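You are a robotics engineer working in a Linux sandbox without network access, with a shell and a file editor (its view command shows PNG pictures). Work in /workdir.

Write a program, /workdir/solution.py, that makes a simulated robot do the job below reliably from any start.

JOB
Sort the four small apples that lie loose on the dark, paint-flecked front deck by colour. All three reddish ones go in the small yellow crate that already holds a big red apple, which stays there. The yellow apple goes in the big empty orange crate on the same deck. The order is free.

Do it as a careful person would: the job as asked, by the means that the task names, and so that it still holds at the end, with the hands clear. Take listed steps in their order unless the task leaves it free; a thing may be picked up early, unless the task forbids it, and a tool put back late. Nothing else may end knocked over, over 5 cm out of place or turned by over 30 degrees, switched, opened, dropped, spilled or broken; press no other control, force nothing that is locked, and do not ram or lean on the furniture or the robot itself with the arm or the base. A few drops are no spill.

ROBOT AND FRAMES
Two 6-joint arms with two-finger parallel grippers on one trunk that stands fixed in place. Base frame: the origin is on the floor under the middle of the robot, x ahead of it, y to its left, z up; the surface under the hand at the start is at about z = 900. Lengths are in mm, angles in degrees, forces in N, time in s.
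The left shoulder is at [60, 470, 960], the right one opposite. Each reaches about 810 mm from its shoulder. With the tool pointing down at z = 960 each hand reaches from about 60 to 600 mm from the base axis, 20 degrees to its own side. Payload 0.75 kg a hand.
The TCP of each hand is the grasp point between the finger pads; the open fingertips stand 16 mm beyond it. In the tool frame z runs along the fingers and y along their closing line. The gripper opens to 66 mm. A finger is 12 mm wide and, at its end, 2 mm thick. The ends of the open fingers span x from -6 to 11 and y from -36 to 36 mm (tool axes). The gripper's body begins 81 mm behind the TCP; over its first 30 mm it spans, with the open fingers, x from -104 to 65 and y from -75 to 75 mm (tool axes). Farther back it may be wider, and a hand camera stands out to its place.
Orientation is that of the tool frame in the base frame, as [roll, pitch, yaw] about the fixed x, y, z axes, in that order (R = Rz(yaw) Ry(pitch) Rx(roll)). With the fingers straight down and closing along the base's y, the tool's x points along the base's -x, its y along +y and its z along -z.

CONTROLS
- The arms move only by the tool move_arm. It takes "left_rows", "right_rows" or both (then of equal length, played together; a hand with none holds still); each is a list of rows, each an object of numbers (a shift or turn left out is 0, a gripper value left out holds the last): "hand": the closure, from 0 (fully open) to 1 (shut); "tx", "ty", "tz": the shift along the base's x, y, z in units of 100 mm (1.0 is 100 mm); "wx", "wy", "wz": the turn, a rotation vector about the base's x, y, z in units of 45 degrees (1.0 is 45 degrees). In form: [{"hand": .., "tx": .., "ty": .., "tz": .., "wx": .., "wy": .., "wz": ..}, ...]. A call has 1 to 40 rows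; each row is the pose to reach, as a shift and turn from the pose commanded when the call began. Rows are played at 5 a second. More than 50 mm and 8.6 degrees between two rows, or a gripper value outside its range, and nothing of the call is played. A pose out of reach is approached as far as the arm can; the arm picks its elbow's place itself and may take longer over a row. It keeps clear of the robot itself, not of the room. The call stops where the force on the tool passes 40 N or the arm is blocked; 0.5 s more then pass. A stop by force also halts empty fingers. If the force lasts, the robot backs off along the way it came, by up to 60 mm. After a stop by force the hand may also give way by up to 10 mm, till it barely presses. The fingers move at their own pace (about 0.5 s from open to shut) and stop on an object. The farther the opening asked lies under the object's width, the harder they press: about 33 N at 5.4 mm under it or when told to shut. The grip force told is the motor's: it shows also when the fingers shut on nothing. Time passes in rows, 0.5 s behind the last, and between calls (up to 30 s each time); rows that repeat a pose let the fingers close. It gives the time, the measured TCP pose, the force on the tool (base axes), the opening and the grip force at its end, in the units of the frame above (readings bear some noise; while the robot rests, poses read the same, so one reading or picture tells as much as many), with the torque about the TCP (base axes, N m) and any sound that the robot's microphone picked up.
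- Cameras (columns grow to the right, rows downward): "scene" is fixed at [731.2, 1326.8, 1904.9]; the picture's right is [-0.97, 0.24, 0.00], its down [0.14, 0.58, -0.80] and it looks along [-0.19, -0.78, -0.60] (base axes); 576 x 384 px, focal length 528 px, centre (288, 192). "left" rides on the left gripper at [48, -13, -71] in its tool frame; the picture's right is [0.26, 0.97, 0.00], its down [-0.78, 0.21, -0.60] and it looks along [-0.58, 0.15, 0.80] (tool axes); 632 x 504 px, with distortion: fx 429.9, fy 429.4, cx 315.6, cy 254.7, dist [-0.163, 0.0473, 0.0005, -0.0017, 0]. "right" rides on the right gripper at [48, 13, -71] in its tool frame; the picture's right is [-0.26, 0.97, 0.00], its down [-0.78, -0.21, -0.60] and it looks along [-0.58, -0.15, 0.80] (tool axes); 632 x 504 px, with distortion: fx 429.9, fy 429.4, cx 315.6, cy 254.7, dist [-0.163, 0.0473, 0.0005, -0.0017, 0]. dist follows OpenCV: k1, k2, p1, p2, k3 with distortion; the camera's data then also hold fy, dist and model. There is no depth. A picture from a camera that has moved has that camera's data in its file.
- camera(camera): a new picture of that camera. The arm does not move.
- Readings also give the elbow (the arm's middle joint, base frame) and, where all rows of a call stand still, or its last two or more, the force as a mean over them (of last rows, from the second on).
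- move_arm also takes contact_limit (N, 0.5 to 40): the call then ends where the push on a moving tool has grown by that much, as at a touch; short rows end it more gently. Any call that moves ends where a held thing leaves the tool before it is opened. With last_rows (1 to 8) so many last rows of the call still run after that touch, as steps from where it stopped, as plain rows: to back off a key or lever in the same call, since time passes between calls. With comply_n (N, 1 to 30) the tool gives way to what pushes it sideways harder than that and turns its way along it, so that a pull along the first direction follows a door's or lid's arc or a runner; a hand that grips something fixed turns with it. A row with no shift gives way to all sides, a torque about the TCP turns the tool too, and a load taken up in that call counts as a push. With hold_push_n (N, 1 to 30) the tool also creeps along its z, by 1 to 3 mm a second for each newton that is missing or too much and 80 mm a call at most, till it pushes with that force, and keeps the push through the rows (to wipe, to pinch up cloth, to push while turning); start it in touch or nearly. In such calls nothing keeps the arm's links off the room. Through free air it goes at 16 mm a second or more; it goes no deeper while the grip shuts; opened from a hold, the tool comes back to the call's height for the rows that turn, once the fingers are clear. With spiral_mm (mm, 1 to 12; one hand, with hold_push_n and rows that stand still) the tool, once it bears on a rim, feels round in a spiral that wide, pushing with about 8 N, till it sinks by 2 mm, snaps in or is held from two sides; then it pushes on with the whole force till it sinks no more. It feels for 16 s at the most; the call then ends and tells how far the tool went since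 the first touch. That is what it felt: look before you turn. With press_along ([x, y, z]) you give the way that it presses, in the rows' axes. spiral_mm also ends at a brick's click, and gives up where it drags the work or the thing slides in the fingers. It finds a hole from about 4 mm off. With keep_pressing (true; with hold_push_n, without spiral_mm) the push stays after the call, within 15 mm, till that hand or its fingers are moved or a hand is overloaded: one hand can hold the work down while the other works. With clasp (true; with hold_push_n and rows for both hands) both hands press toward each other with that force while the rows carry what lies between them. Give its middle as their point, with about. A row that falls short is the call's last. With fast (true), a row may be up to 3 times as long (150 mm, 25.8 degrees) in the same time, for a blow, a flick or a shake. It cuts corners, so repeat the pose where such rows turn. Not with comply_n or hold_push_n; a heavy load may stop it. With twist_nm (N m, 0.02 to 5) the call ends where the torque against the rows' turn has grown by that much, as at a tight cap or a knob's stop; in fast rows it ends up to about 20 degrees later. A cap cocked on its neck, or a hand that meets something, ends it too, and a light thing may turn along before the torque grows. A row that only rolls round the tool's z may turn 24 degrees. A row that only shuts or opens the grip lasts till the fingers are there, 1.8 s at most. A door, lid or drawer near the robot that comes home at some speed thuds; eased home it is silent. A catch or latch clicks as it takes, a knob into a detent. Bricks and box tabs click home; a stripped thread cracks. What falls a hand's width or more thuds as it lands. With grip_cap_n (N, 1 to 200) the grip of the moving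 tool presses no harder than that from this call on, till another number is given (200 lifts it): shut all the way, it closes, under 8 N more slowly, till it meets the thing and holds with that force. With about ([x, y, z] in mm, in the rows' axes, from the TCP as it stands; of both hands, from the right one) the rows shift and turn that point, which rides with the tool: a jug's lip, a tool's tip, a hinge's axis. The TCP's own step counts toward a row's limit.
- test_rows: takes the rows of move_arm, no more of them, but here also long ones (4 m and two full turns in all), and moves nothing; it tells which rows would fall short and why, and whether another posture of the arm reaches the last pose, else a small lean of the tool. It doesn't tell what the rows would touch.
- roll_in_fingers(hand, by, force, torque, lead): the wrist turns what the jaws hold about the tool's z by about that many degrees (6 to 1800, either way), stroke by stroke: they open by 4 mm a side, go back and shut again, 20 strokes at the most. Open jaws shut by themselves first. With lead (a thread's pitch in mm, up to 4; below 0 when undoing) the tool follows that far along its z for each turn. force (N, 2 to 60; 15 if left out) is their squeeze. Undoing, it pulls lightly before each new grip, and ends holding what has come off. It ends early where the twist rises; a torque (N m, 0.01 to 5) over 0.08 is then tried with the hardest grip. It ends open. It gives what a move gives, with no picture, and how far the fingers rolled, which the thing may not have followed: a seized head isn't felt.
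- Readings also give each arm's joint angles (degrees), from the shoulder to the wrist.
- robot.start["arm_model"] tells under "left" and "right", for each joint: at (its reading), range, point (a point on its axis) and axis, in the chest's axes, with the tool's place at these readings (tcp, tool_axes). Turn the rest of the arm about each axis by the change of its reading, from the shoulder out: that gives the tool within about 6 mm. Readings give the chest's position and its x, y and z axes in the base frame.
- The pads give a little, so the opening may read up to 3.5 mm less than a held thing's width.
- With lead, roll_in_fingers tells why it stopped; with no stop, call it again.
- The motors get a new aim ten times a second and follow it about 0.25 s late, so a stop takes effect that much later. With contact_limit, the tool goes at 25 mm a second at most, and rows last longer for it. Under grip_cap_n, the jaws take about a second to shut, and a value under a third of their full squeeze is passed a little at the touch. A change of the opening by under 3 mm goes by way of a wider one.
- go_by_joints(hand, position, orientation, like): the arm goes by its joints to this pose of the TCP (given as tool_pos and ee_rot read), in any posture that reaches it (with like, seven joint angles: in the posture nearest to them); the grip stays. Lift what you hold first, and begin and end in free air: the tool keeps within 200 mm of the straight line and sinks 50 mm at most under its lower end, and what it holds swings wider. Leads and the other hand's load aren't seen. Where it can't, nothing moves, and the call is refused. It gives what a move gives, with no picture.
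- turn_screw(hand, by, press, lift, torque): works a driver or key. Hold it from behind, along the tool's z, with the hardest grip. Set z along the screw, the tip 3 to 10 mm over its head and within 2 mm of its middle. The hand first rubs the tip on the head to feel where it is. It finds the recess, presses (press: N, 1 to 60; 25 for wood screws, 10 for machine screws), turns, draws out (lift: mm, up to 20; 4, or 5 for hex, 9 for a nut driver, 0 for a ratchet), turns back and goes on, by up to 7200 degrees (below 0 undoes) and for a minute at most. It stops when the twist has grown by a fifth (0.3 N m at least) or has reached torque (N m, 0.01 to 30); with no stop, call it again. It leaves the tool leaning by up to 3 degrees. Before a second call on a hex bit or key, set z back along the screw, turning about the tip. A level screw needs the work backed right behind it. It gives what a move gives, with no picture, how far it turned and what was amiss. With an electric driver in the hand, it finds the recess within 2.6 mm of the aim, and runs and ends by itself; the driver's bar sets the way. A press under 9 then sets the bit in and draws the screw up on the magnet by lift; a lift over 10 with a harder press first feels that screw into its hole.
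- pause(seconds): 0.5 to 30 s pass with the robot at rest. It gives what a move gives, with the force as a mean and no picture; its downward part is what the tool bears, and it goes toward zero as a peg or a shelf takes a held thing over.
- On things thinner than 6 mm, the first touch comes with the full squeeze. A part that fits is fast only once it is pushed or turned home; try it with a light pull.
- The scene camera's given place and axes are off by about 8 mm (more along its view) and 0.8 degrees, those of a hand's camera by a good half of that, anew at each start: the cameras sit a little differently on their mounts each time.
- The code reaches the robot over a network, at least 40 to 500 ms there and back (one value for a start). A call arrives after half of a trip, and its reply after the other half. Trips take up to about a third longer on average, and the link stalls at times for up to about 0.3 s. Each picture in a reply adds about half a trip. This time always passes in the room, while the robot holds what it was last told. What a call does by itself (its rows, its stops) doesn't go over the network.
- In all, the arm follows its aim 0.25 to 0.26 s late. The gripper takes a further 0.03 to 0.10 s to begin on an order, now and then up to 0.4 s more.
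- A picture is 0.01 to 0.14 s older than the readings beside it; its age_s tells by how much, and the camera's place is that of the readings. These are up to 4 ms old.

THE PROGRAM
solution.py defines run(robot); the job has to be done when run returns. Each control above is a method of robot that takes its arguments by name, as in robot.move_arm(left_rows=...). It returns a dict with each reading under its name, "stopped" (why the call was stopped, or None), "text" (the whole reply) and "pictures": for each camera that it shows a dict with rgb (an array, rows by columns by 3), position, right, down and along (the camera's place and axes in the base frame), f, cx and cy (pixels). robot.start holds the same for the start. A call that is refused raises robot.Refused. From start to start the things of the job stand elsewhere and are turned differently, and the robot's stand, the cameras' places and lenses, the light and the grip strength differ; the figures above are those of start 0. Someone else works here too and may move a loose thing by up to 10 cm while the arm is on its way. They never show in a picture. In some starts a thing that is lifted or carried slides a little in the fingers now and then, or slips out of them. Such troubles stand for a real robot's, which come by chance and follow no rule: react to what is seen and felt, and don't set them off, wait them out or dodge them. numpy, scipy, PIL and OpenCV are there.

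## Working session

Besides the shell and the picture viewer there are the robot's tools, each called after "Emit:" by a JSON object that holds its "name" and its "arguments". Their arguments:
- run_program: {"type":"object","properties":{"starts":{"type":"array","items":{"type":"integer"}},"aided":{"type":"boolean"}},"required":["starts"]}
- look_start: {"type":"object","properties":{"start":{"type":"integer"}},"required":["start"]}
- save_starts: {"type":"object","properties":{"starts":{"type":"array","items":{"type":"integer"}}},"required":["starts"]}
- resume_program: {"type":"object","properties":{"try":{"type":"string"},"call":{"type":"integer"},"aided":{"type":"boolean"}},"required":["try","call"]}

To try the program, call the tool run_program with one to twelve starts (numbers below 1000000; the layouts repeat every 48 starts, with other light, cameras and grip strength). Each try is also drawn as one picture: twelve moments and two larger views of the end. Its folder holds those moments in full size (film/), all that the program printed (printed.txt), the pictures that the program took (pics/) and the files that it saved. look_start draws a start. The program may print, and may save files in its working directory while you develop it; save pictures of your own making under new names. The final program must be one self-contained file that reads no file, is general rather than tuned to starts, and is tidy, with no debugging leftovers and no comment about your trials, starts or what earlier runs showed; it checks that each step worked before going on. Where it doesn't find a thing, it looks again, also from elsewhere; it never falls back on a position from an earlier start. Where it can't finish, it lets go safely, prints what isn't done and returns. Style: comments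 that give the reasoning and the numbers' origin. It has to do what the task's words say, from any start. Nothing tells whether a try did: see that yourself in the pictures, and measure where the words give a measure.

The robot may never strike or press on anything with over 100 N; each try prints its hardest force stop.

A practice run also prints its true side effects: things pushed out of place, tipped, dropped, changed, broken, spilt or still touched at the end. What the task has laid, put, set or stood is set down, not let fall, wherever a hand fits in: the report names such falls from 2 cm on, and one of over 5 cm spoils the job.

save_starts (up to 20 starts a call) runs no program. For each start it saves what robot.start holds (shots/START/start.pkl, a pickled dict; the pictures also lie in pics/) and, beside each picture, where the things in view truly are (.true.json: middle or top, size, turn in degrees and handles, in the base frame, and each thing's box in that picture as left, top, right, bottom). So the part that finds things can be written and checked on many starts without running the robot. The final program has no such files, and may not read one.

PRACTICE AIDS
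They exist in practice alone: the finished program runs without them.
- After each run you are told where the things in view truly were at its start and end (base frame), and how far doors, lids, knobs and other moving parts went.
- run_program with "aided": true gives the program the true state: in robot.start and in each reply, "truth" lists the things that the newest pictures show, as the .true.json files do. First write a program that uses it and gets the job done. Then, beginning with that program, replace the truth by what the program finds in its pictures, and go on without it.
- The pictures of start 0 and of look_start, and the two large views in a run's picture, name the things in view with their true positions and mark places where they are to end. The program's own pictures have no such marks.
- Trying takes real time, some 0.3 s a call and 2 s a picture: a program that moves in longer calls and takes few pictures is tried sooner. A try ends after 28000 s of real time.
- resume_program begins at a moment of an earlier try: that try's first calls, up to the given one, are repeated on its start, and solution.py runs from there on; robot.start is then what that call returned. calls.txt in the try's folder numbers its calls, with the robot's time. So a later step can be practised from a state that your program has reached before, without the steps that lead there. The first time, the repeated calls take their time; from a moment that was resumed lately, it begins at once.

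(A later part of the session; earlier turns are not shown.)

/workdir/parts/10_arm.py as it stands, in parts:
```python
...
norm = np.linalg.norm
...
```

Emit:
{"name": "run_program", "arguments": {"starts": [145,193,241,198,24,25,26,27,28,29,30,31], "aided": false}}

```text
start 145: the program ran to its end; ended at 414 s after 178 calls; force stops 6, the hardest at 40 N; side effects: none; picture: runs/018_start145/film.png
truly, at the start (base frame, mm): undersized apple middle [502.0, -78.0, 929.0], turned 161.0 degrees; yellow picking crate middle [729.0, -170.0, 942.0], turned 90.0 degrees; undersized apple middle [502.0, -302.0, 929.0], turned -71.0 degrees; undersized apple middle [532.0, -169.0, 931.0], turned 6.0 degrees; undersized apple middle [517.0, 39.0, 927.0], turned -83.0 degrees; crate middle [646.0, 463.0, 950.0], turned -179.0 degrees; apple middle [779.0, -271.0, 945.0], turned 90.0 degrees
truly, at the end (base frame, mm): undersized apple middle [670.0, -255.0, 936.0], turned 141.0 degrees; yellow picking crate middle [729.0, -170.0, 942.0], turned 90.0 degrees; undersized apple middle [727.0, -197.0, 936.0], turned -64.0 degrees; undersized apple middle [683.0, -146.0, 938.0], turned 26.0 degrees; undersized apple middle [675.0, 477.0, 934.0], turned -36.0 degrees; crate middle [646.0, 463.0, 950.0], turned -179.0 degrees; apple middle [779.0, -271.0, 945.0], turned 90.0 degrees
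the apple isn't where it was
the apple has slid by 6 mm in the fingers
All four apples are sorted.

start 193: the program ran to its end; ended at 724 s after 192 calls; force stops 0; side effects: none; picture: runs/018_start193/film.png
truly, at the start (base frame, mm): undersized apple middle [502.0, -78.0, 929.0], turned 161.0 degrees; yellow picking crate middle [729.0, -170.0, 942.0], turned 90.0 degrees; undersized apple middle [502.0, -302.0, 929.0], turned -71.0 degrees; undersized apple middle [532.0, -169.0, 931.0], turned 6.0 degrees; undersized apple middle [517.0, 39.0, 927.0], turned -83.0 degrees; crate middle [646.0, 463.0, 950.0], turned -179.0 degrees; apple middle [779.0, -271.0, 945.0], turned 90.0 degrees
truly, at the end (base frame, mm): undersized apple middle [743.0, -175.0, 936.0], turned 159.0 degrees; yellow picking crate middle [729.0, -170.0, 942.0], turned 90.0 degrees; undersized apple middle [502.0, -302.0, 929.0], turned -71.0 degrees; undersized apple middle [532.0, -169.0, 931.0], turned 6.0 degrees; undersized apple middle [578.0, 479.0, 934.0], turned -40.0 degrees; crate middle [646.0, 463.0, 950.0], turned -179.0 degrees; apple middle [779.0, -271.0, 945.0], turned 90.0 degrees
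the right hand ends 23 mm from its aim
the right hand ends 23 mm from its aim
the right hand ends 23 mm from its aim
the right hand ends 23 mm from its aim
the right hand ends 23 mm from its aim
the right hand ends 23 mm from its aim
the right hand ends 23 mm from its aim
the right hand ends 23 mm from its aim
the right hand ends 22 mm from its aim
the right hand ends 24 mm from its aim
the right hand ends 22 mm from its aim
the right hand ends 24 mm from its aim
the right hand ends 24 mm from its aim
the right hand ends 21 mm from its aim
the right hand ends 22 mm from its aim
the right hand ends 22 mm from its aim
the right hand ends 22 mm from its aim
the right hand ends 22 mm from its aim
the right hand ends 23 mm from its aim
the right hand ends 22 mm from its aim
the right hand ends 22 mm from its aim
the right hand ends 22 mm from its aim
the right hand ends 22 mm from its aim
the right hand ends 21 mm from its aim
the right hand ends 22 mm from its aim
the right hand ends 22 mm from its aim
the right hand ends 23 mm from its aim
Not done: a red apple isn't in the yellow crate; a red apple isn't in the yellow crate.

start 241: the program ran to its end; ended at 419 s after 169 calls; force stops 3, the hardest at 40 N; side effects: none; picture: runs/018_start241/film.png
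truly, at the start (base frame, mm): undersized apple middle [502.0, -78.0, 929.0], turned 161.0 degrees; yellow picking crate middle [729.0, -170.0, 942.0], turned 90.0 degrees; undersized apple middle [502.0, -302.0, 929.0], turned -71.0 degrees; undersized apple middle [532.0, -169.0, 931.0], turned 6.0 degrees; undersized apple middle [517.0, 39.0, 927.0], turned -83.0 degrees; crate middle [646.0, 463.0, 950.0], turned -179.0 degrees; apple middle [779.0, -271.0, 945.0], turned 90.0 degrees
truly, at the end (base frame, mm): undersized apple middle [725.0, -149.0, 934.0], turned 144.0 degrees; yellow picking crate middle [729.0, -170.0, 942.0], turned 90.0 degrees; undersized apple middle [656.0, -184.0, 936.0], turned -71.0 degrees; undersized apple middle [694.0, -256.0, 938.0], turned 21.0 degrees; undersized apple middle [551.0, 494.0, 934.0], turned -44.0 degrees; crate middle [646.0, 463.0, 950.0], turned -179.0 degrees; apple middle [779.0, -271.0, 945.0], turned 90.0 degrees
All four apples are sorted.

start 198: the program ran to its end; ended at 400 s after 164 calls; force stops 0; side effects: none; picture: runs/018_start198/film.png
truly, at the start (base frame, mm): undersized apple middle [497.0, -171.0, 929.0], turned 73.0 degrees; yellow picking crate middle [729.0, -227.0, 942.0], turned 71.0 degrees; undersized apple middle [490.0, -381.0, 929.0], turned 90.0 degrees; undersized apple middle [470.0, -287.0, 931.0], turned 160.0 degrees; undersized apple middle [501.0, -46.0, 927.0], turned 70.0 degrees; crate middle [480.0, 249.0, 950.0], turned -10.0 degrees; apple middle [743.0, -338.0, 945.0], turned 71.0 degrees
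truly, at the end (base frame, mm): undersized apple middle [741.0, -226.0, 936.0], turned 29.0 degrees; yellow picking crate middle [729.0, -227.0, 942.0], turned 71.0 degrees; undersized apple middle [662.0, -197.0, 936.0], turned 85.0 degrees; undersized apple middle [684.0, -295.0, 938.0], turned -177.0 degrees; undersized apple middle [403.0, 232.0, 934.0], turned 74.0 degrees; crate middle [480.0, 249.0, 950.0], turned -10.0 degrees; apple middle [743.0, -339.0, 945.0], turned 71.0 degrees
the apple has slid by 4 mm in the fingers
All four apples are sorted.

start 24: the program did not end by itself; ended at 171 s after 59 calls; force stops 0; side effects: juice apple is still touched; picture: runs/018_start24/film.png
truly, at the start (base frame, mm): undersized apple middle [531.0, -66.0, 929.0], turned 66.0 degrees; yellow picking crate middle [732.0, -170.0, 942.0], turned 90.0 degrees; undersized apple middle [544.0, -299.0, 929.0], turned 21.0 degrees; undersized apple middle [522.0, -191.0, 931.0], turned -9.0 degrees; undersized apple middle [538.0, 54.0, 927.0], turned 44.0 degrees; crate middle [654.0, 399.0, 950.0], turned -110.0 degrees; apple middle [782.0, -271.0, 945.0], turned 90.0 degrees
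truly, at the end (base frame, mm): undersized apple middle [531.0, -66.0, 929.0], turned 66.0 degrees; yellow picking crate middle [732.0, -170.0, 942.0], turned 90.0 degrees; undersized apple middle [522.0, -191.0, 931.0], turned -9.0 degrees; undersized apple middle [642.0, 534.0, 1061.0], turned 89.0 degrees; crate middle [654.0, 399.0, 950.0], turned -110.0 degrees; apple middle [782.0, -271.0, 945.0], turned 90.0 degrees

start 25: the program ran to its end; ended at 489 s after 167 calls; force stops 0; side effects: none; picture: runs/018_start25/film.png
truly, at the start (base frame, mm): undersized apple middle [484.0, -131.0, 929.0], turned 90.0 degrees; yellow picking crate middle [685.0, -220.0, 942.0], turned 90.0 degrees; undersized apple middle [499.0, -346.0, 929.0], turned 55.0 degrees; undersized apple middle [467.0, -232.0, 931.0], turned -133.0 degrees; undersized apple middle [501.0, -15.0, 927.0], turned 15.0 degrees; crate middle [588.0, 307.0, 950.0], turned -84.0 degrees; apple middle [735.0, -320.0, 945.0], turned 90.0 degrees
truly, at the end (base frame, mm): undersized apple middle [642.0, -301.0, 936.0], turned 110.0 degrees; yellow picking crate middle [685.0, -220.0, 942.0], turned 90.0 degrees; undersized apple middle [681.0, -154.0, 936.0], turned 71.0 degrees; undersized apple middle [684.0, -229.0, 938.0], turned -123.0 degrees; undersized apple middle [686.0, 143.0, 934.0], turned -31.0 degrees; crate middle [588.0, 307.0, 950.0], turned -84.0 degrees; apple middle [735.0, -320.0, 945.0], turned 90.0 degrees
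All four apples are sorted.

start 26: the program ran to its end; ended at 398 s after 172 calls; force stops 0; side effects: none; picture: runs/018_start26/film.png
truly, at the start (base frame, mm): undersized apple middle [460.0, -138.0, 929.0], turned -113.0 degrees; yellow picking crate middle [739.0, -207.0, 942.0], turned 70.0 degrees; undersized apple middle [459.0, -311.0, 929.0], turned -98.0 degrees; undersized apple middle [487.0, -230.0, 931.0], turned 90.0 degrees; undersized apple middle [486.0, 85.0, 927.0], turned -17.0 degrees; crate middle [565.0, 356.0, 950.0], turned -171.0 degrees; apple middle [751.0, -319.0, 945.0], turned 70.0 degrees
truly, at the end (base frame, mm): undersized apple middle [673.0, -174.0, 934.0], turned 73.0 degrees; yellow picking crate middle [739.0, -207.0, 942.0], turned 70.0 degrees; undersized apple middle [737.0, -215.0, 936.0], turned -96.0 degrees; undersized apple middle [671.0, -269.0, 938.0], turned 7.0 degrees; undersized apple middle [638.0, 413.0, 934.0], turned 25.0 degrees; crate middle [565.0, 356.0, 950.0], turned -171.0 degrees; apple middle [752.0, -319.0, 945.0], turned 69.0 degrees
the apple has slid by 4 mm in the fingers
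All four apples are sorted.

start 27: the program ran to its end; ended at 435 s after 173 calls; force stops 0; side effects: none; picture: runs/018_start27/film.png
truly, at the start (base frame, mm): undersized apple middle [483.0, -110.0, 929.0], turned -11.0 degrees; yellow picking crate middle [701.0, -220.0, 942.0], turned 90.0 degrees; undersized apple middle [480.0, -345.0, 929.0], turned -86.0 degrees; undersized apple middle [490.0, -243.0, 931.0], turned 78.0 degrees; undersized apple middle [503.0, -18.0, 927.0], turned -13.0 degrees; crate middle [658.0, 331.0, 950.0], turned -176.0 degrees; apple middle [751.0, -320.0, 945.0], turned 90.0 degrees
truly, at the end (base frame, mm): undersized apple middle [640.0, -299.0, 936.0], turned -41.0 degrees; yellow picking crate middle [701.0, -220.0, 942.0], turned 90.0 degrees; undersized apple middle [723.0, -221.0, 936.0], turned -87.0 degrees; undersized apple middle [653.0, -213.0, 938.0], turned 30.0 degrees; undersized apple middle [609.0, 247.0, 934.0], turned 14.0 degrees; crate middle [658.0, 331.0, 950.0], turned -176.0 degrees; apple middle [751.0, -320.0, 945.0], turned 90.0 degrees
the apple has slid by 6 mm in the fingers
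the place for the apple isn't as it was
All four apples are sorted.

start 28: the program ran to its end; ended at 380 s after 165 calls; force stops 0; side effects: none; picture: runs/018_start28/film.png
truly, at the start (base frame, mm): undersized apple middle [416.0, -96.0, 929.0], turned 170.0 degrees; yellow picking crate middle [679.0, -242.0, 942.0], turned 3.0 degrees; undersized apple middle [434.0, -331.0, 929.0], turned 90.0 degrees; undersized apple middle [440.0, -251.0, 931.0], turned 5.0 degrees; undersized apple middle [428.0, 25.0, 927.0], turned -66.0 degrees; crate middle [528.0, 368.0, 950.0], turned -23.0 degrees; apple middle [582.0, -298.0, 945.0], turned 3.0 degrees
truly, at the end (base frame, mm): undersized apple middle [607.0, -209.0, 936.0], turned 176.0 degrees; yellow picking crate middle [679.0, -242.0, 942.0], turned 4.0 degrees; undersized apple middle [732.0, -241.0, 936.0], turned 25.0 degrees; undersized apple middle [661.0, -275.0, 938.0], turned 33.0 degrees; undersized apple middle [495.0, 339.0, 934.0], turned -36.0 degrees; crate middle [528.0, 368.0, 950.0], turned -24.0 degrees; apple middle [582.0, -298.0, 945.0], turned 4.0 degrees
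the apple has slid by 4 mm in the fingers
All four apples are sorted.

start 29: the program ran to its end; ended at 432 s after 175 calls; force stops 0; side effects: none; picture: runs/018_start29/film.png
truly, at the start (base frame, mm): undersized apple middle [469.0, -100.0, 929.0], turned 80.0 degrees; yellow picking crate middle [684.0, -170.0, 942.0], turned 90.0 degrees; undersized apple middle [460.0, -301.0, 929.0], turned 127.0 degrees; undersized apple middle [497.0, -186.0, 931.0], turned 7.0 degrees; undersized apple middle [463.0, 109.0, 927.0], turned 14.0 degrees; crate middle [672.0, 378.0, 950.0], turned 171.0 degrees; apple middle [734.0, -271.0, 945.0], turned 90.0 degrees
truly, at the end (base frame, mm): undersized apple middle [637.0, -251.0, 936.0], turned -29.0 degrees; yellow picking crate middle [684.0, -170.0, 942.0], turned 90.0 degrees; undersized apple middle [712.0, -169.0, 936.0], turned 124.0 degrees; undersized apple middle [642.0, -158.0, 938.0], turned 39.0 degrees; undersized apple middle [603.0, 440.0, 934.0], turned 57.0 degrees; crate middle [672.0, 378.0, 950.0], turned 171.0 degrees; apple middle [734.0, -271.0, 945.0], turned 90.0 degrees
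the apple has slid by 4 mm in the fingers
All four apples are sorted.

start 30: the program ran to its end; ended at 392 s after 158 calls; force stops 0; side effects: none; picture: runs/018_start30/film.png
truly, at the start (base frame, mm): undersized apple middle [477.0, -92.0, 929.0], turned -167.0 degrees; yellow picking crate middle [681.0, -170.0, 942.0], turned 90.0 degrees; undersized apple middle [461.0, -308.0, 929.0], turned -23.0 degrees; undersized apple middle [483.0, -180.0, 931.0], turned 90.0 degrees; undersized apple middle [453.0, 64.0, 927.0], turned 28.0 degrees; crate middle [541.0, 458.0, 950.0], turned 168.0 degrees; apple middle [731.0, -271.0, 945.0], turned 90.0 degrees
truly, at the end (base frame, mm): undersized apple middle [678.0, -80.0, 936.0], turned -108.0 degrees; yellow picking crate middle [681.0, -170.0, 942.0], turned 90.0 degrees; undersized apple middle [637.0, -241.0, 936.0], turned 162.0 degrees; undersized apple middle [687.0, -160.0, 938.0], turned 58.0 degrees; undersized apple middle [638.0, 442.0, 934.0], turned 67.0 degrees; crate middle [541.0, 458.0, 950.0], turned 168.0 degrees; apple middle [731.0, -271.0, 945.0], turned 90.0 degrees
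All four apples are sorted.

start 31: the program ran to its end; ended at 405 s after 161 calls; force stops 0; side effects: none; picture: runs/018_start31/film.png
truly, at the start (base frame, mm): undersized apple middle [402.0, -60.0, 929.0], turned 105.0 degrees; yellow picking crate middle [663.0, -169.0, 942.0], turned 34.0 degrees; undersized apple middle [370.0, -308.0, 929.0], turned 117.0 degrees; undersized apple middle [383.0, -189.0, 931.0], turned -123.0 degrees; undersized apple middle [389.0, 99.0, 927.0], turned 112.0 degrees; crate middle [617.0, 340.0, 950.0], turned 90.0 degrees; apple middle [607.0, -267.0, 945.0], turned 34.0 degrees
truly, at the end (base frame, mm): undersized apple middle [566.0, -151.0, 936.0], turned 34.0 degrees; yellow picking crate middle [663.0, -169.0, 942.0], turned 34.0 degrees; undersized apple middle [714.0, -185.0, 936.0], turned -10.0 degrees; undersized apple middle [654.0, -141.0, 938.0], turned -125.0 degrees; undersized apple middle [575.0, 477.0, 934.0], turned 120.0 degrees; crate middle [617.0, 340.0, 950.0], turned 90.0 degrees; apple middle [607.0, -267.0, 945.0], turned 34.0 degrees
All four apples are sorted.
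```

```bash
cd /workdir; ls -la runs/018_start24; cat runs/018_start24/printed.txt; cat runs/018_start24/dbg.txt | cut -c1-260; tail -8 runs/018_start24/calls.txt; df -h . /tmp; du -sh runs; free -m
```

```text
total 1904
drwxr-xr-x  4 agent agent    4096 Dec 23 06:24 .
drwxr-xr-x 92 agent agent    4096 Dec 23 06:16 ..
-rw-r--r--  1 agent agent    1100 Jan  1  1970 calls.txt
-rw-r--r--  1 agent agent     811 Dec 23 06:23 dbg.txt
drwxr-xr-x  2 agent agent    4096 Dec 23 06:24 film
-rw-r--r--  1 agent agent 1841810 Jan  1  1970 film.png
drwxr-xr-x  2 agent agent    4096 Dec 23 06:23 pics
-rw-r--r--  1 agent agent       0 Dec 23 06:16 printed.txt
-rw-r--r--  1 agent agent   80021 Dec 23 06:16 solution.py
#35 align 0y:38/48 0o:32/48 1y:28/31 1o:4/4 2y:27/27 3y:33/34 3o:4/4 4y:37/37 4o:7/7 5o:31/33 6y:19/22 6o:28/28 7y:22/22 7o:18/18 8y:4/4 8o:25/26
#35 recheck 0.1 0.0
#35 calib [-0.7 -0.1 -0.5  2.5 -0.9  2.  -0.1 -1.5 -2.2 -0.3 -0.1  0. ] [ 0.2  0.  -0.5  0.3 -0.4  1.  -2.6  1.5 -0.6 -0.1  0.2  0. ] [array([ 737.3, -166.6,   90.1]), array([656.2, 402.9,  70.1])]
#36 map r[538. -59.  32.]±4 y[543.  56.  29.]±4 r[ 528. -187.   33.]±4 r[ 550. -295.   33.]±5 b@y[ 788. -264.   40.]±3
#41 plan left yellow [541.   57.9  29.2] 29.8 snug False slant 3.5 cost 0.4 0.7 q [-41.  45.  48.   0.  62.  -1.]
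#47   seen [ 2.2  0.4 56.6] 29.9 100.0 0.0 room 15.2 off [-0.3  0.3 -0.9]
#49   seen [ 3.4 -0.6 36.2] 29.4 97.1 2.9 room 15.2 off [ 0.2  0.5 -0.1]
#52   grip 55.1 [ 0.3 -0.7 -1. ] [-4.3  2.9  3.6]
#53   held 
52 162.4 s move_arm
53 162.5 s camera
54 162.7 s camera
55 165.0 s move_arm
56 168.8 s move_arm
57 170.4 s move_arm
58 170.5 s camera
59 170.7 s camera
Filesystem      Size  Used Avail Use% Mounted on
/dev/vda        252G  9.7G   72G  12% /
/dev/vda        252G  9.7G   72G  12% /
7.8G	runs
               total        used        free      shared  buff/cache   available
Mem:            3984         367        3182          13         668        3617
Swap:              0           0           0
```

```bash
cd /workdir && cut -c1-260 runs/018_start193/dbg.txt | head -60
```

```text
#38 align 0y:39/41 0o:46/48 1y:36/36 2y:28/28 3y:27/27 4y:28/31 5o:27/27 6y:7/7 6o:40/40 7y:24/24 7o:8/8 8o:29/29
#38 recheck 0.1 0.2
#38 calib [-0.3 -0.1  0.  -0.7  1.6  4.   4.1  2.1  0.2  0.2 -0.2  0.1] [-0.2 -0.2  0.2 -0.7 -2.2  0.7 -3.9  2.8  2.   0.1 -0.2  0. ] [array([ 730.7, -174.1,   89.9]), array([648.4, 460.9,   0.2])]
#39 map r[ 535. -173.   34.]±3 r[501. -76.  31.]±4 y[519.  34.  30.]±4 r[ 500. -306.   34.]±34 b@y[ 782. -269.   39.]±6
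#44 plan left yellow [516.1  38.9  29.4] 30.1 snug False slant 2.4 cost 0.3 0.6 q [-44.  45.  49.   2.  63.  -4.]
#50   seen [ 1.  -0.4 56.4] 30.4 98.8 1.2 room 15.2 off [-0.4  0.1 -1.3]
#52   seen [ 2.5 -0.1 35.1] 30.5 96.4 3.6 room 15.2 off [-0.   0.5 -0.9]
#55   grip 54.9 [-1.2 -0.7 -2.5] [ 10.2 -10.3   9. ]
#56   held 
#62   put 0.4 gap 20.3 20.3 spot [579.  479.7 934. ] tip 0.6 lean 23.8 q [ 1. 21. 89. -1. 46.  2.] 267.0 54.9
#63   hover [-0.6  0.9 -1.1]
#65   down  [-0.2  0.7 -0.5] [3.3 1.1 5.4] 54.2
#71 map r[ 535. -173.   34.]±3 r[501. -76.  31.]±4 r[ 500. -306.   34.]±34 y@o[581. 479.  30.]±4 b@y[ 782. -269.   39.]±6
#75 plan right red [503.5 -79.7  32.1] 31.1 snug False slant 0.8 cost 5.7 2.3 q [ 47.  25.  92. -41.  24.  56.]
#81   seen [-1.3 -1.6 64.1] 32.8 94.2 5.8 room 17.7 off [-0.6  0.5  1.5]
#83   seen [ 0.  -1.7 37.6] 34.1 92.5 7.5 room 17.7 off [-1.9  0.2  0.2]
#86   grip 53.5 [ 0.7 -0.7  0.5] [-0.5 -0.8  3.5]
#87   held 
#92   put 3.3 gap 10.7 10.7 spot [ 747.7 -176.2  935. ] tip 8.1 lean 54.6 q [24. 55. 40. -4. 30.  6.] 128.9 53.5
#93   hover [-0.8 -0.6 -3.1]
#95   down  [-0.6 -0.9  5. ] [-18.4  -7.9   4.7] 53.5
#99   short 18.6 [  0.3   0.8 -18.6] [ 22.8  29.2  55.1   5.2  47.2 151. ]
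#101 map r[ 535. -173.   34.]±3 r[ 500. -306.   34.]±34 y@o[581. 479.  30.]±4 r@y[ 747. -178.   32.]±4 b@y[ 782. -269.   39.]±6
#102   short 10.2 [ -0.2   0.3 -10.2] [22.5 28.9 59.3 23.8 79.8 96.6]
#103 plan right red [ 533.7 -170.7   32.9] 33.7 snug True slant 1.7 cost 4.4 0.7 q [  39.   34.   67.  -19.   68. -117.]
#106   short 23.2 [  1.1   3.4 -22.9] [  42.5   26.9   66.3  -20.5   74.6 -114. ]
#106 SETBACK the right hand ends 23 mm from its aim [(array([ 296.4,  472.8, 1187.8]), array([9.7, 0.6, 9.5])), (array([ 501.8, -158.8, 1000.2]), array([2. , 0.6, 5.3]))]
#107 map r[ 534. -171.   33.]±3 r[ 502. -309.   32.]±8 y@o[581. 479.  30.]±4 r@y[ 747. -178.   32.]±4 r@y[ 785. -258.   31.]±6
#112   short 40.7 [  4.5   4.5 -40.2] [ 24.1  27.1  55.5   8.8  53.5 125.5]
#113   short 20.1 [ -1.5   3.  -19.8] [ 17.   22.7  56.7  10.5  58.4 122.4]
#114   short 21.4 [  0.5   2.4 -21.3] [ 30.4  27.9  55.2   6.1  45.4 137.7]
#116   short 23.2 [  3.1   3.7 -22.7] [ -0.1 -19.8  90.2   1.3 108.4 137.6]
#117   short 21.9 [  0.1   3.6 -21.6] [ -0.1 -20.7  90.8   1.3 108.1 137.6]
#118   short 22.1 [ -0.    3.1 -21.8] [ -0.1 -20.6  90.7   1.  108.2 137.7]
#120   short 21.4 [  1.2   2.6 -21.2] [ 19.2   3.9  70.5   2.9 120.3  -4. ]
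#122   short 21.9 [ -0.2   3.1 -21.6] [ 12.2  17.2  56.8   9.8  80.1 114.3]
#125   short 23.9 [  2.8   3.6 -23.5] [ 42.   17.6  52.3   1.2 120.   -9.4]
#128   short 20.1 [  0.9   2.7 -19.9] [ 27.1  19.5  57.2  11.9  70.  113.5]
#130   short 23.0 [  2.5   3.2 -22.7] [ -0.3 -19.8  90.2   1.4 108.7 113.3]
#131   short 21.8 [  0.3   3.6 -21.5] [ -0.6 -20.2  90.3   1.8 108.7 113.2]
#132   short 20.5 [  0.3   2.5 -20.3] [ -0.7 -20.1  90.    1.6 109.  113. ]
#133   short 21.6 [  0.6   3.1 -21.4] [ -0.5 -20.1  90.2   1.6 108.8 112.8]
#134   short 21.3 [  0.5   3.1 -21.1] [ -0.6 -20.1  90.2   1.7 108.9 112.4]
#135   short 21.9 [  0.2   3.1 -21.7] [ -0.8 -20.2  90.4   2.  108.8 112.2]
#136   short 21.1 [  0.6   3.1 -20.9] [ -0.6 -20.1  90.1   1.7 109.  112.1]
#137   short 21.9 [  0.7   3.  -21.7] [ -0.8 -20.1  90.3   1.9 108.8 111.8]
#138 map r[ 534. -171.   33.]±3 r[ 502. -309.   32.]±8 y@o[581. 479.  30.]±4 r@y[ 747. -178.   32.]±4 b@y[ 782. -270.   39.]±7
#140   short 22.5 [  1.5   1.3 -22.4] [ 10.6  36.4  49.8  19.8 110.3  36.8]
#140 SETBACK the right hand ends 23 mm from its aim [(array([ 296.4,  472.8, 1187.8]), array([9.7, 0.6, 9.5])), (array([ 512.7, -319.8, 1006.1]), array([-26.3,  -5.9,  -9.1]))]
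#141 map r[ 534. -171.   33.]±3 r[ 502. -309.   32.]±8 y@o[581. 479.  30.]±4 r@y[ 747. -178.   32.]±4 b@y[ 782. -270.   39.]±7
#142   short 23.0 [  1.6   3.  -22.8] [ 10.6  36.5  49.6  20.1 110.3  36.4]
#142 SETBACK the right hand ends 23 mm from its aim [(array([ 296.4,  472.8, 1187.8]), array([9.7, 0.6, 9.5])), (array([ 512.8, -318.1, 1005.8]), array([-25.7,  -4.9,  -8.2]))]
#143 map r[ 534. -171.   33.]±3 r[ 502. -309.   32.]±8 y@o[581. 479.  30.]±4 r@y[ 747. -178.   32.]±4 b@y[ 782. -270.   39.]±7
#144   short 23.2 [  1.8   0.7 -23.2] [22.6 30.6 59.  24.3 80.1 95.7]
#144 SETBACK the right hand ends 23 mm from its aim [(array([ 296.4,  472.8, 1187.8]), array([9.7, 0.6, 9.5])), (array([ 531.6, -185.4, 1011. ]), array([25.8, 10.5,  5.6]))]
#145 map r[ 534. -171.   33.]±3 r[ 502. -309.   32.]±8 y@o[581. 479.  30.]±4 r@y[ 747. -178.   32.]±4 b@y[ 782. -270.   39.]±7
#146   short 22.6 [  1.9   3.7 -22.2] [ 10.6  36.6  49.4  20.4 110.4  37.1]
#146 SETBACK the right hand ends 23 mm from its aim [(array([ 296.4,  472.8, 1187.8]), array([9.7, 0.6, 9.5])), (array([ 513.1, -317.4, 1006.3]), array([-26.6,  -4.3,  -7.8]))]
#147 map r[ 534. -171.   33.]±3 r[ 502. -309.   32.]±8 y@o[581. 479.  30.]±4 r@y[ 747. -178.   32.]±4 b@y[ 782. -270.   39.]±7
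#148   short 22.8 [  1.    0.6 -22.7] [22.7 30.6 58.8 24.2 80.4 95.5]
```

```bash
cd /workdir && for f in runs/01[5678]_*/dbg.txt; do n=$(grep -c "short" $f); s=$(grep -c STOP $f); [ $n -gt 0 ] && echo "$f stops=$s: $(grep short $f | head -8 | sed -E 's/^(#[0-9]+) +short [0-9.]+ \[[^]]* +(-?[0-9.]+) *\] \[.*/\1:\2/' | tr '\n' ' ')"; done
cat > /tmp/a.py <<'E'
import pickle,sys,numpy as np
np.set_printoptions(suppress=True,precision=1,linewidth=200)
log,views=pickle.load(open('runs/018_start193/log.pkl','rb'))
c=None
for i,(n,k,o) in enumerate(log[:125]):
    if n=='go_by_joints' and k['hand']=='right': c=np.array(k['position'])
    rows=k.get('right_rows')
    if rows:
        c=c+100*np.array([rows[-1].get(a,0) for a in('tx','ty','tz')])
        print(i,len(rows),c,np.array(o['right_tool_pos'])-c,o['right_joint angles'],round(o['time_s']-log[i-1][2]['time_s'],1))
for r in log[98][1]['right_rows']: print({a:round(b,2) for a,b in r.items()})
print(log[98][2]['text']); print(log[98][2].keys())
E
python /tmp/a.py
```

```text
runs/015_start101/dbg.txt stops=0: #97:-6.8 
runs/015_start103/dbg.txt stops=0: #81:7.6 
runs/015_start104/dbg.txt stops=0: #126:7. 
runs/015_start106/dbg.txt stops=0: #168:7.1 
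runs/015_start99/dbg.txt stops=0: #149:-7.2 
runs/016_start100/dbg.txt stops=0: #9:-7. 
runs/016_start105/dbg.txt stops=0: #149:-7.3 
runs/016_start107/dbg.txt stops=0: #89:-7.4 #90:6.9 #93:7.1 #119:-9.5 #120:-8.1 
runs/016_start109/dbg.txt stops=0: #90:-8.2 #120:-8.5 #151:-7.1 
runs/016_start111/dbg.txt stops=0: #90:-9.8 #122:-9.1 #150:-9. 
runs/016_start115/dbg.txt stops=0: #155:-7.6 
runs/016_start97/dbg.txt stops=4: #92:8.1 #92:14.5 #95:13.3 #96:13.1 #101:11.9 #101:14.3 #114:12.8 #140:9.2 
runs/017_start145/dbg.txt stops=4: #30:5.8 #97:19.3 
runs/017_start148/dbg.txt stops=0: #28:6.7 
runs/017_start153/dbg.txt stops=0: #123:-7. #154:-9. 
runs/017_start155/dbg.txt stops=0: #93:6.9 #150:-8. 
runs/017_start159/dbg.txt stops=0: #90:-7.8 #119:-7. 
runs/017_start23/dbg.txt stops=2: #162:10.2 
runs/017_start97/dbg.txt stops=2: #102:9.3 #127:-8.4 #159:9.2 
runs/018_start145/dbg.txt stops=6: #156:-7.6 #157:-8.5 #168:17. #172:11.1 
runs/018_start193/dbg.txt stops=0: #99:-18.6 #102:-10.2 #106:-22.9 #112:-40.2 #113:-19.8 #114:-21.3 #116:-22.7 #117:-21.6 
runs/018_start241/dbg.txt stops=2: #29:7. #91:-7.6 #96:10.7 #97:21.3 #101:15.6 
runs/018_start26/dbg.txt stops=0: #98:7.1 
runs/018_start27/dbg.txt stops=0: #132:10.2 
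runs/018_start28/dbg.txt stops=0: #27:7.5 #29:8.1 #119:7. 
runs/018_start30/dbg.txt stops=0: #120:7.2 
runs/018_start31/dbg.txt stops=0: #118:7. #121:8.4 
4 16 [ 342.3 -349.  1212.5] [ 5.8  4.7 -9.1] [23.6, -1.9, 0.0, 63.7, 0.0, 118.2, 59.6] 4.1
5 7 [ 294.8 -470.4 1190.6] [ 5.   1.1 -4.8] [0.2, -17.6, 0.0, 83.7, 0.1, 114.0, 59.6] 2.3Traceback (most recent call last):
  File "/tmp/a.py", line 10, in <module>
    print(i,len(rows),c,np.array(o['right_tool_pos'])-c,o['right_joint angles'],round(o['time_s']-log[i-1][2]['time_s'],1))
                                                                                                  ~~~~~~~~~~~^^^^^^^^^^
KeyError: 'time_s'
```

```bash
cd /workdir && sed -i "s/,round(o\['time_s'\]-log\[i-1\]\[2\]\['time_s'\],1)/,o['time_s']/" /tmp/a.py && python /tmp/a.py
```

```text
4 16 [ 342.3 -349.  1212.5] [ 5.8  4.7 -9.1] [23.6, -1.9, 0.0, 63.7, 0.0, 118.2, 59.6] 9.3
5 7 [ 294.8 -470.4 1190.6] [ 5.   1.1 -4.8] [0.2, -17.6, 0.0, 83.7, 0.1, 114.0, 59.6] 11.6
7 16 [ 395.1 -177.  1189.7] [-0.6 -1.9 -6.5] [40.3, 11.5, 0.0, 52.3, 1.7, 99.9, 54.5] 24.0
8 2 [ 384.3 -131.1 1185.2] [-0.6 -3.  -6.1] [45.3, 15.2, 0.0, 48.1, 1.8, 98.5, 53.8] 25.4
10 16 [ 493.  -179.  1188.1] [  4.5   7.1 -22.1] [42.1, 15.0, 0.0, 58.0, -21.9, 74.9, -43.5] 30.1
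11 16 [ 540.6 -199.8 1197.5] [  5.2   7.2 -24.4] [40.3, 14.8, 0.0, 63.9, -35.8, 61.4, -98.5] 34.2
12 7 [ 556.  -205.3 1202.5] [  5.8   7.8 -25.4] [39.5, 14.7, 0.0, 66.2, -41.1, 55.7, -121.4] 36.5
14 16 [ 555.6 -204.8 1188. ] [  6.3   5.6 -24.6] [35.2, 11.5, 0.0, 72.0, -27.9, 47.1, -32.5] 41.5
15 16 [ 554.4 -209.5 1185.1] [  6.    5.4 -24.9] [30.8, 8.2, 0.0, 77.9, -13.1, 38.0, 63.3] 45.6
16 14 [ 555.3 -221.4 1191.5] [  6.5   5.2 -23.5] [26.9, 5.2, 0.0, 83.2, -0.2, 29.8, 146.7] 49.3
18 10 [ 604.  -280.8 1189.1] [ 0.2  0.7 -9.6] [8.5, 15.3, 0.0, 65.4, 41.0, 54.8, 102.5] 52.9
20 16 [ 332.1 -450.7 1187.5] [ 6.9  1.7 -6. ] [0.8, -14.0, 0.0, 81.7, 5.2, 107.5, 102.1] 58.4
21 2 [ 293.  -470.4 1190.6] [ 7.7  1.8 -5.3] [0.3, -17.6, 0.0, 83.8, 0.1, 113.8, 102.3] 59.7
73 16 [ 492.8 -161.6 1083.7] [-1.5 -3.4 -8.2] [30.7, 22.1, 0.0, 59.1, 12.3, 80.5, 121.8] 242.4
74 3 [ 491.5  -82.3 1048.7] [-2.5 -4.9 -9.2] [37.0, 29.6, 0.0, 55.1, 14.5, 73.3, 125.7] 244.0
76 16 [ 471.  -111.  1064.2] [  2.4   1.2 -24.4] [46.2, 12.9, 0.0, 87.0, -21.7, 41.7, 71.0] 258.1
77 10 [ 441.3 -103.6 1050.5] [  2.2   0.7 -21.9] [50.0, 7.8, 0.0, 100.3, -36.9, 28.7, 50.9] 261.0
80 5 [463.8 -88.3 982.2] [-3.4 -2.6 -8.6] [48.9, 15.7, 0.0, 98.6, -37.9, 25.3, 50.7] 272.3
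82 3 [485.4 -79.1 967.9] [-5.1 -2.5 -9.3] [47.7, 20.4, 0.0, 94.4, -37.1, 24.5, 49.6] 274.6
84 4 [509.5 -71.6 970.7] [-4.  -1.7 -9.3] [46.0, 24.2, 0.0, 87.8, -31.5, 25.8, 42.6] 277.1
85 4 [505.1 -70.1 940.1] [ 0.7 -2.1 -3. ] [46.3, 26.3, 0.0, 89.2, -36.8, 23.3, 48.6] 278.8
86 1 [505.1 -70.1 940.1] [ 0.5 -1.  -3. ] [46.3, 26.3, 0.0, 89.3, -36.9, 22.7, 48.4] 280.6
89 4 [ 508.3  -70.4 1002.5] [ -1.5  -2.  -36.6] [46.3, 23.7, 0.0, 88.8, -36.3, 23.9, 47.9] 286.6
90 12 [ 738.3 -176.1 1061.7] [ -2.3   0.7 -16.2] [24.0, 47.4, 0.0, 39.0, -3.5, 31.4, 2.4] 289.9
93 6 [ 744.4 -172.9  969.8] [-1.7  0.3 -9.4] [24.0, 53.8, 0.0, 40.0, -3.4, 29.1, 2.4] 300.7
94 4 [ 744.5 -172.8  951.8] [-1.3  0.3 -2.9] [24.0, 54.8, 0.0, 40.1, -3.4, 28.6, 2.3] 302.5
96 1 [ 744.5 -172.8  951.8] [-1.3  0.5 -8.5] [24.0, 55.2, 0.0, 40.1, -3.4, 28.5, 2.2] 304.5
97 6 [ 741.6 -175.2 1039. ] [  1.3   2.4 -49.2] [23.9, 52.2, 0.0, 38.5, -2.6, 30.4, 1.5] 306.8
98 16 [ 675.9 -199.8 1199.1] [  2.    5.  -26.1] [23.2, 30.2, 0.0, 46.9, 4.7, 37.5, 83.4] 311.6
99 10 [ 643.8 -206.7 1147.9] [  8.9   5.3 -53.1] [23.1, 29.3, 0.0, 55.1, 5.9, 45.5, 147.0] 314.6
102 10 [ 525.7 -186.7 1060.9] [  4.    2.7 -34.7] [22.8, 29.0, 0.0, 59.2, 24.6, 78.2, 92.5] 325.9
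104 16 [ 509.3 -174.1 1052.9] [  2.2   2.2 -41.2] [31.0, 29.0, 0.0, 58.7, 6.6, 79.8, 4.9] 340.2
105 16 [ 496.8 -162.9 1053.8] [  2.9   3.2 -47.3] [40.2, 26.9, 0.0, 64.3, -13.9, 75.1, -88.9] 344.4
106 6 [ 497.1 -154.8 1025.8] [  1.    2.3 -25.8] [42.8, 27.1, 0.0, 66.1, -19.9, 73.1, -118.0] 346.6
108 16 [ 525.9 -154.5 1051. ] [ -1.1   2.  -29.7] [39.4, 26.6, 0.0, 63.8, -15.7, 68.2, -62.5] 358.1
109 16 [ 553.4 -159.4 1074.5] [ -0.7   2.5 -32.8] [34.8, 27.2, 0.0, 59.6, -7.8, 65.2, -10.4] 362.4
110 16 [ 580.7 -168.5 1102.3] [  0.7   3.2 -35.9] [30.2, 27.4, 0.0, 56.7, 0.3, 60.9, 41.8] 366.6
111 16 [ 606.8 -182.4 1134.1] [  2.9   4.6 -46.4] [26.1, 27.3, 0.0, 55.9, 7.2, 54.8, 94.5] 370.9
112 8 [ 619.  -191.2 1151.3] [  3.9   5.1 -51.2] [24.4, 27.2, 0.0, 55.4, 9.5, 51.9, 121.5] 373.4
113 10 [ 618.9 -266.2 1182.8] [  8.    6.6 -56. ] [17.3, 22.9, 0.0, 56.6, 11.2, 56.9, 118.3] 376.4
114 10 [ 610.4 -124.3 1146.7] [  0.9   1.  -32.8] [30.7, 28.0, 0.0, 55.1, 6.8, 43.8, 133.6] 379.5
115 16 [ 372.  -435.2 1185.5] [  8.9   5.2 -30.6] [5.3, -12.2, 0.0, 85.9, 2.9, 94.6, 133.3] 383.7
116 3 [ 298.9 -466.8 1190.7] [  8.4   4.3 -27.1] [0.2, -19.7, 0.0, 90.1, 2.0, 106.8, 133.5] 385.2
117 10 [ 304.1 -465.9 1190.6] [  0.2   3.3 -25.8] [0.2, -20.6, 0.0, 90.6, 2.0, 106.5, 133.6] 388.3
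118 10 [ 304.1 -465.9 1190.6] [  0.1   2.8 -26.1] [0.2, -20.5, 0.0, 90.6, 1.7, 106.6, 133.6] 391.3
119 16 [ 341.1 -407.  1173.2] [  0.8   1.3 -25.5] [10.3, -7.5, 0.0, 81.9, 4.0, 111.3, 54.6] 395.5
120 12 [ 360.5 -353.3 1167. ] [  1.3   2.2 -25.9] [19.5, 4.1, 0.0, 70.5, 3.6, 118.7, -8.1] 398.9
121 16 [ 495.8 -327.6 1151.1] [ -1.1   2.3 -28.2] [14.7, 13.1, 0.0, 62.0, 8.5, 92.8, 67.4] 403.1
122 13 [ 567.  -325.  1167.6] [ -1.2   3.7 -30.1] [12.4, 17.4, 0.0, 56.6, 10.6, 78.5, 110.2] 406.6
123 16 [ 479.8 -247.8 1143.6] [  3.9   2.5 -34.1] [24.4, 17.4, 0.0, 58.2, 8.6, 92.3, 57.9] 411.0
124 16 [ 379.9 -205.6 1155.3] [  2.9   2.3 -27.1] [38.0, 17.5, 0.0, 53.2, 3.7, 112.7, 3.4] 415.2
{'tx': -0.03, 'ty': -0.01, 'tz': 0.22, 'wx': 0.01, 'wy': -0.03, 'wz': -0.0}
{'tx': -0.06, 'ty': -0.03, 'tz': 0.44, 'wx': 0.03, 'wy': -0.06, 'wz': -0.0}
{'tx': -0.11, 'ty': -0.05, 'tz': 0.65, 'wx': 0.16, 'wy': -0.03, 'wz': -0.06}
{'tx': -0.16, 'ty': -0.07, 'tz': 0.85, 'wx': 0.3, 'wy': 0.01, 'wz': -0.12}
{'tx': -0.22, 'ty': -0.1, 'tz': 1.06, 'wx': 0.44, 'wy': 0.04, 'wz': -0.18}
{'tx': -0.29, 'ty': -0.12, 'tz': 1.26, 'wx': 0.58, 'wy': 0.08, 'wz': -0.23}
{'tx': -0.36, 'ty': -0.15, 'tz': 1.46, 'wx': 0.72, 'wy': 0.12, 'wz': -0.29}
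{'tx': -0.44, 'ty': -0.18, 'tz': 1.66, 'wx': 0.86, 'wy': 0.16, 'wz': -0.34}
{'tx': -0.52, 'ty': -0.22, 'tz': 1.85, 'wx': 1.0, 'wy': 0.2, 'wz': -0.38}
{'tx': -0.61, 'ty': -0.25, 'tz': 2.04, 'wx': 1.14, 'wy': 0.24, 'wz': -0.43}
{'tx': -0.71, 'ty': -0.29, 'tz': 2.23, 'wx': 1.28, 'wy': 0.29, 'wz': -0.47}
{'tx': -0.8, 'ty': -0.33, 'tz': 2.41, 'wx': 1.42, 'wy': 0.34, 'wz': -0.51}
{'tx': -0.72, 'ty': -0.29, 'tz': 2.14, 'wx': 1.44, 'wy': 0.42, 'wz': -0.57}
{'tx': -0.65, 'ty': -0.26, 'tz': 1.87, 'wx': 1.47, 'wy': 0.49, 'wz': -0.64}
{'tx': -0.65, 'ty': -0.25, 'tz': 1.73, 'wx': 1.56, 'wy': 0.58, 'wz': -0.73}
{'tx': -0.66, 'ty': -0.25, 'tz': 1.6, 'wx': 1.66, 'wy': 0.67, 'wz': -0.82}
time_s: 311.6
left_tool_pos: [288.7, 472.6, 1186.8]
left_ee_rot: [179.0, 2.0, -44.6]
left_ft_force: [1.3, 0.9, 0.4]
left_moment: [-0.01, 0.07, 0.0]
left_opening: 66.1
left_finger_force: 0.0
left_joint angles: [-0.1, -18.3, 0.0, 84.1, -0.7, 116.3, 135.0]
left_elbow: [22.1, 470.0, 1264.0]
right_tool_pos: [677.9, -194.8, 1173.0]
right_ee_rot: [114.5, 1.3, 116.9]
right_ft_force: [1.2, 2.2, 5.2]
right_moment: [0.06, -0.4, -0.05]
right_opening: 66.1
right_finger_force: 0.0
right_joint angles: [23.2, 30.2, 0.0, 46.9, 4.7, 37.5, 83.4]
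right_elbow: [246.0, -390.1, 1189.1]
right joints allow a turn about the tool's z of: [90.0, -260.0]
chest position: [0.1, 0.2, 960.2]
chest axes: [[1.0, 0.0, 0.0], [0.0, 1.0, 0.0], [0.0, 0.0, 1.0]]
dict_keys(['stopped', 'text', 'time_s', 'left_tool_pos', 'left_ee_rot', 'left_ft_force', 'left_moment', 'left_opening', 'left_finger_force', 'left_joint angles', 'left_elbow', 'right_tool_pos', 'right_ee_rot', 'right_ft_force', 'right_moment', 'right_opening', 'right_finger_force', 'right_joint angles', 'right_elbow', "right joints allow a turn about the tool's z of", 'chest position', 'chest axes', 'pictures'])
```

```bash
cd /workdir && cat > /tmp/b.py <<'E'
import pickle,sys,glob,numpy as np
from scipy.spatial.transform import Rotation as Ro
np.set_printoptions(suppress=True,precision=1,linewidth=200)
out=[]
for f in sorted(glob.glob('runs/01[5678]_*/log.pkl')):
    log,views=pickle.load(open(f,'rb'))
    for side in('left','right'):
        c=None;last=None
        for i,(n,k,o) in enumerate(log):
            if n=='go_by_joints' and k['hand']==side: c=np.array(k['position']);R=Ro.from_euler('xyz',k['orientation'],degrees=True);exact=True
            rows=k.get(side+'_rows')
            if rows and c is not None:
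                c=c+100*np.array([rows[-1].get(a,0) for a in('tx','ty','tz')]);R=Ro.from_rotvec([45*rows[-1].get(a,0) for a in('wx','wy','wz')],degrees=True)*R
                p=np.array(o[side+'_tool_pos']);Rm=Ro.from_euler('xyz',o[side+'_ee_rot'],degrees=True)
                if o['stopped']:
                    print('stop',f[5:17],i,'gap before',last,o['stopped'][:17],len(rows)); c=p;R=Rm;exact=False
                last=p-c
                if exact: out.append((np.linalg.norm(p-c),f[5:17],i,p-c,np.degrees((Rm*R.inv()).magnitude()).round(1)))
for o in sorted(out,key=lambda o:-o[0])[:25]: print(o)
E
python /tmp/b.py; grep -h "short\|STOP" runs/018_start145/dbg.txt runs/018_start241/dbg.txt | cut -c1-60
```

```text
stop 016_start97/ 94 gap before [-0.2  1.7  1.8] stopped in row 4  4
stop 016_start97/ 112 gap before [  1.4   2.6 -40.6] stopped in row 2  16
stop 016_start97/ 142 gap before [ 0.3 -0.6  3.1] stopped in row 4  4
stop 016_start97/ 159 gap before [  1.1   2.  -48.3] stopped in row 2  7
stop 017_start145 96 gap before [ -1.4  -1.5 -13.4] stopped in row 6  6
stop 017_start145 158 gap before [ -0.2   2.  -37.7] stopped in row 1  1
stop 017_start23/ 157 gap before [ -0.1   1.2 -35.6] stopped in row 1  1
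stop 017_start23/ 160 gap before [  3.2   4.3 -15.6] stopped in row 16 16
stop 017_start97/ 163 gap before [  2.3  -0.3 -50.8] stopped in row 1  1
stop 018_start145 160 gap before [ -1.5   0.9 -11.8] stopped in row 3  6
stop 018_start145 161 gap before [0. 0. 0.] stopped in row 3  5
stop 018_start145 162 gap before [0. 0. 0.] stopped in row 3  3
stop 018_start145 163 gap before [0. 0. 0.] stopped in row 2  2
stop 018_start145 164 gap before [0. 0. 0.] stopped in row 1  1
stop 018_start145 170 gap before [  4.7   3.1 -28.4] stopped in row 4  16
stop 018_start241 95 gap before [-1.3 -0.5 -9.8] stopped in row 6  6
stop 018_start241 99 gap before [  7.7   3.8 -32.3] stopped in row 5  16
(np.float64(56.92878478171904), '018_start193', 113, array([  8. ,   6.6, -56. ]), np.float64(2.3))
(np.float64(55.14293596784853), '016_start97/', 103, array([  0.8,   2. , -55.1]), np.float64(4.7))
(np.float64(54.80732415289293), '016_start97/', 181, array([  0.6,   1.2, -54.8]), np.float64(4.8))
(np.float64(54.09794860580719), '018_start193', 99, array([  8.9,   5.3, -53.1]), np.float64(1.2))
(np.float64(51.58671804619997), '018_start193', 112, array([  3.9,   5.1, -51.2]), np.float64(2.3))
(np.float64(51.273922068073155), '016_start97/', 151, array([  0.6,   0.7, -51.3]), np.float64(4.1))
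(np.float64(50.8255769490799), '017_start97/', 162, array([  2.3,  -0.3, -50.8]), np.float64(4.5))
(np.float64(50.70783186918919), '017_start163', 91, array([  2.4,  -0.6, -50.6]), np.float64(4.2))
(np.float64(50.18933728778613), '018_start145', 104, array([  3.1,  -1. , -50.1]), np.float64(4.4))
(np.float64(50.11046175909705), '016_start105', 93, array([  2.5,  -0.8, -50. ]), np.float64(4.1))
(np.float64(49.75677389336947), '018_start193', 160, array([  4.9,   1.2, -49.5]), np.float64(2.5))
(np.float64(49.454445904802434), '015_start96/', 121, array([  0.5,   2.7, -49.4]), np.float64(4.3))
(np.float64(49.34011808251367), '016_start97/', 174, array([  0.4,   0.5, -49.3]), np.float64(4.2))
(np.float64(49.29408913226355), '018_start193', 156, array([  4.3,   0.8, -49.1]), np.float64(2.7))
(np.float64(49.28110396720195), '018_start193', 97, array([  1.3,   2.4, -49.2]), np.float64(4.2))
(np.float64(49.27222755446962), '016_start97/', 167, array([  0.7,  -0.6, -49.3]), np.float64(4.1))
(np.float64(48.9876618780724), '018_start28/', 122, array([  1.4,  -0.6, -49. ]), np.float64(4.4))
(np.float64(48.83241458643514), '017_start22/', 126, array([  2.4,  -1.2, -48.8]), np.float64(4.1))
(np.float64(48.737652715713544), '018_start193', 152, array([  4.7,   1. , -48.5]), np.float64(2.7))
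(np.float64(48.59899081660103), '018_start193', 144, array([  5.3,   0.9, -48.3]), np.float64(2.7))
(np.float64(48.358507681715444), '016_start97/', 158, array([  1.1,   2. , -48.3]), np.float64(4.4))
(np.float64(48.19767339787575), '016_start111', 97, array([  0.5,   2.8, -48.1]), np.float64(4.1))
(np.float64(48.117535429539934), '018_start193', 148, array([  4.5,   0.8, -47.9]), np.float64(2.8))
(np.float64(47.85187886415855), '016_start102', 93, array([  0.6,   2. , -47.8]), np.float64(4.2))
(np.float64(47.509038176204015), '018_start193', 105, array([  2.9,   3.2, -47.3]), np.float64(3.4))
#156   short 7.7 [-1.2 -0.4 -7.6] [26.7 52.7 31.5  0.9 59.7 
#157   short 8.6 [-1.2 -0.3 -8.5] [26.6 53.7 32.   1.1 59.1 
#160   STOP stopped in row 3 (right hand): the force on the 
#161   STOP stopped in row 3 (right hand): the force on the 
#162   STOP stopped in row 3 (right hand): the force on the 
#163   STOP stopped in row 2 (right hand): the force on the 
#164   STOP stopped in row 1 (right hand): the force on the 
#168   short 17.0 [ 0.6 -0.2 17. ] [25.5 45.2 31.5  2.  60.6
#170   STOP stopped in row 4 (right hand): the force on the 
#172   short 11.1 [ 0.  -0.3 11.1] [ 25.5  32.2  42.5  -0.9 
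#29   short 8.5 [-3.7  3.   7. ] [ -43.6  -23.8  104.9   -0.
#91   short 7.7 [-1.  -0.5 -7.6] [25.7 58.1 33.1  5.7 33.3 1
#95   STOP stopped in row 6 (right hand): the force on the t
#96   short 10.7 [ 0.6  0.4 10.7] [24.5 54.5 33.8  7.6 32.8 
#97   short 21.5 [ 1.6  2.4 21.3] [24.7 52.  29.2  6.6 35.8 
#99   STOP stopped in row 5 (right hand): the force on the t
#101   short 15.6 [-0.6 -1.1 15.6] [ 22.9  32.9  40.2   6.8 
```

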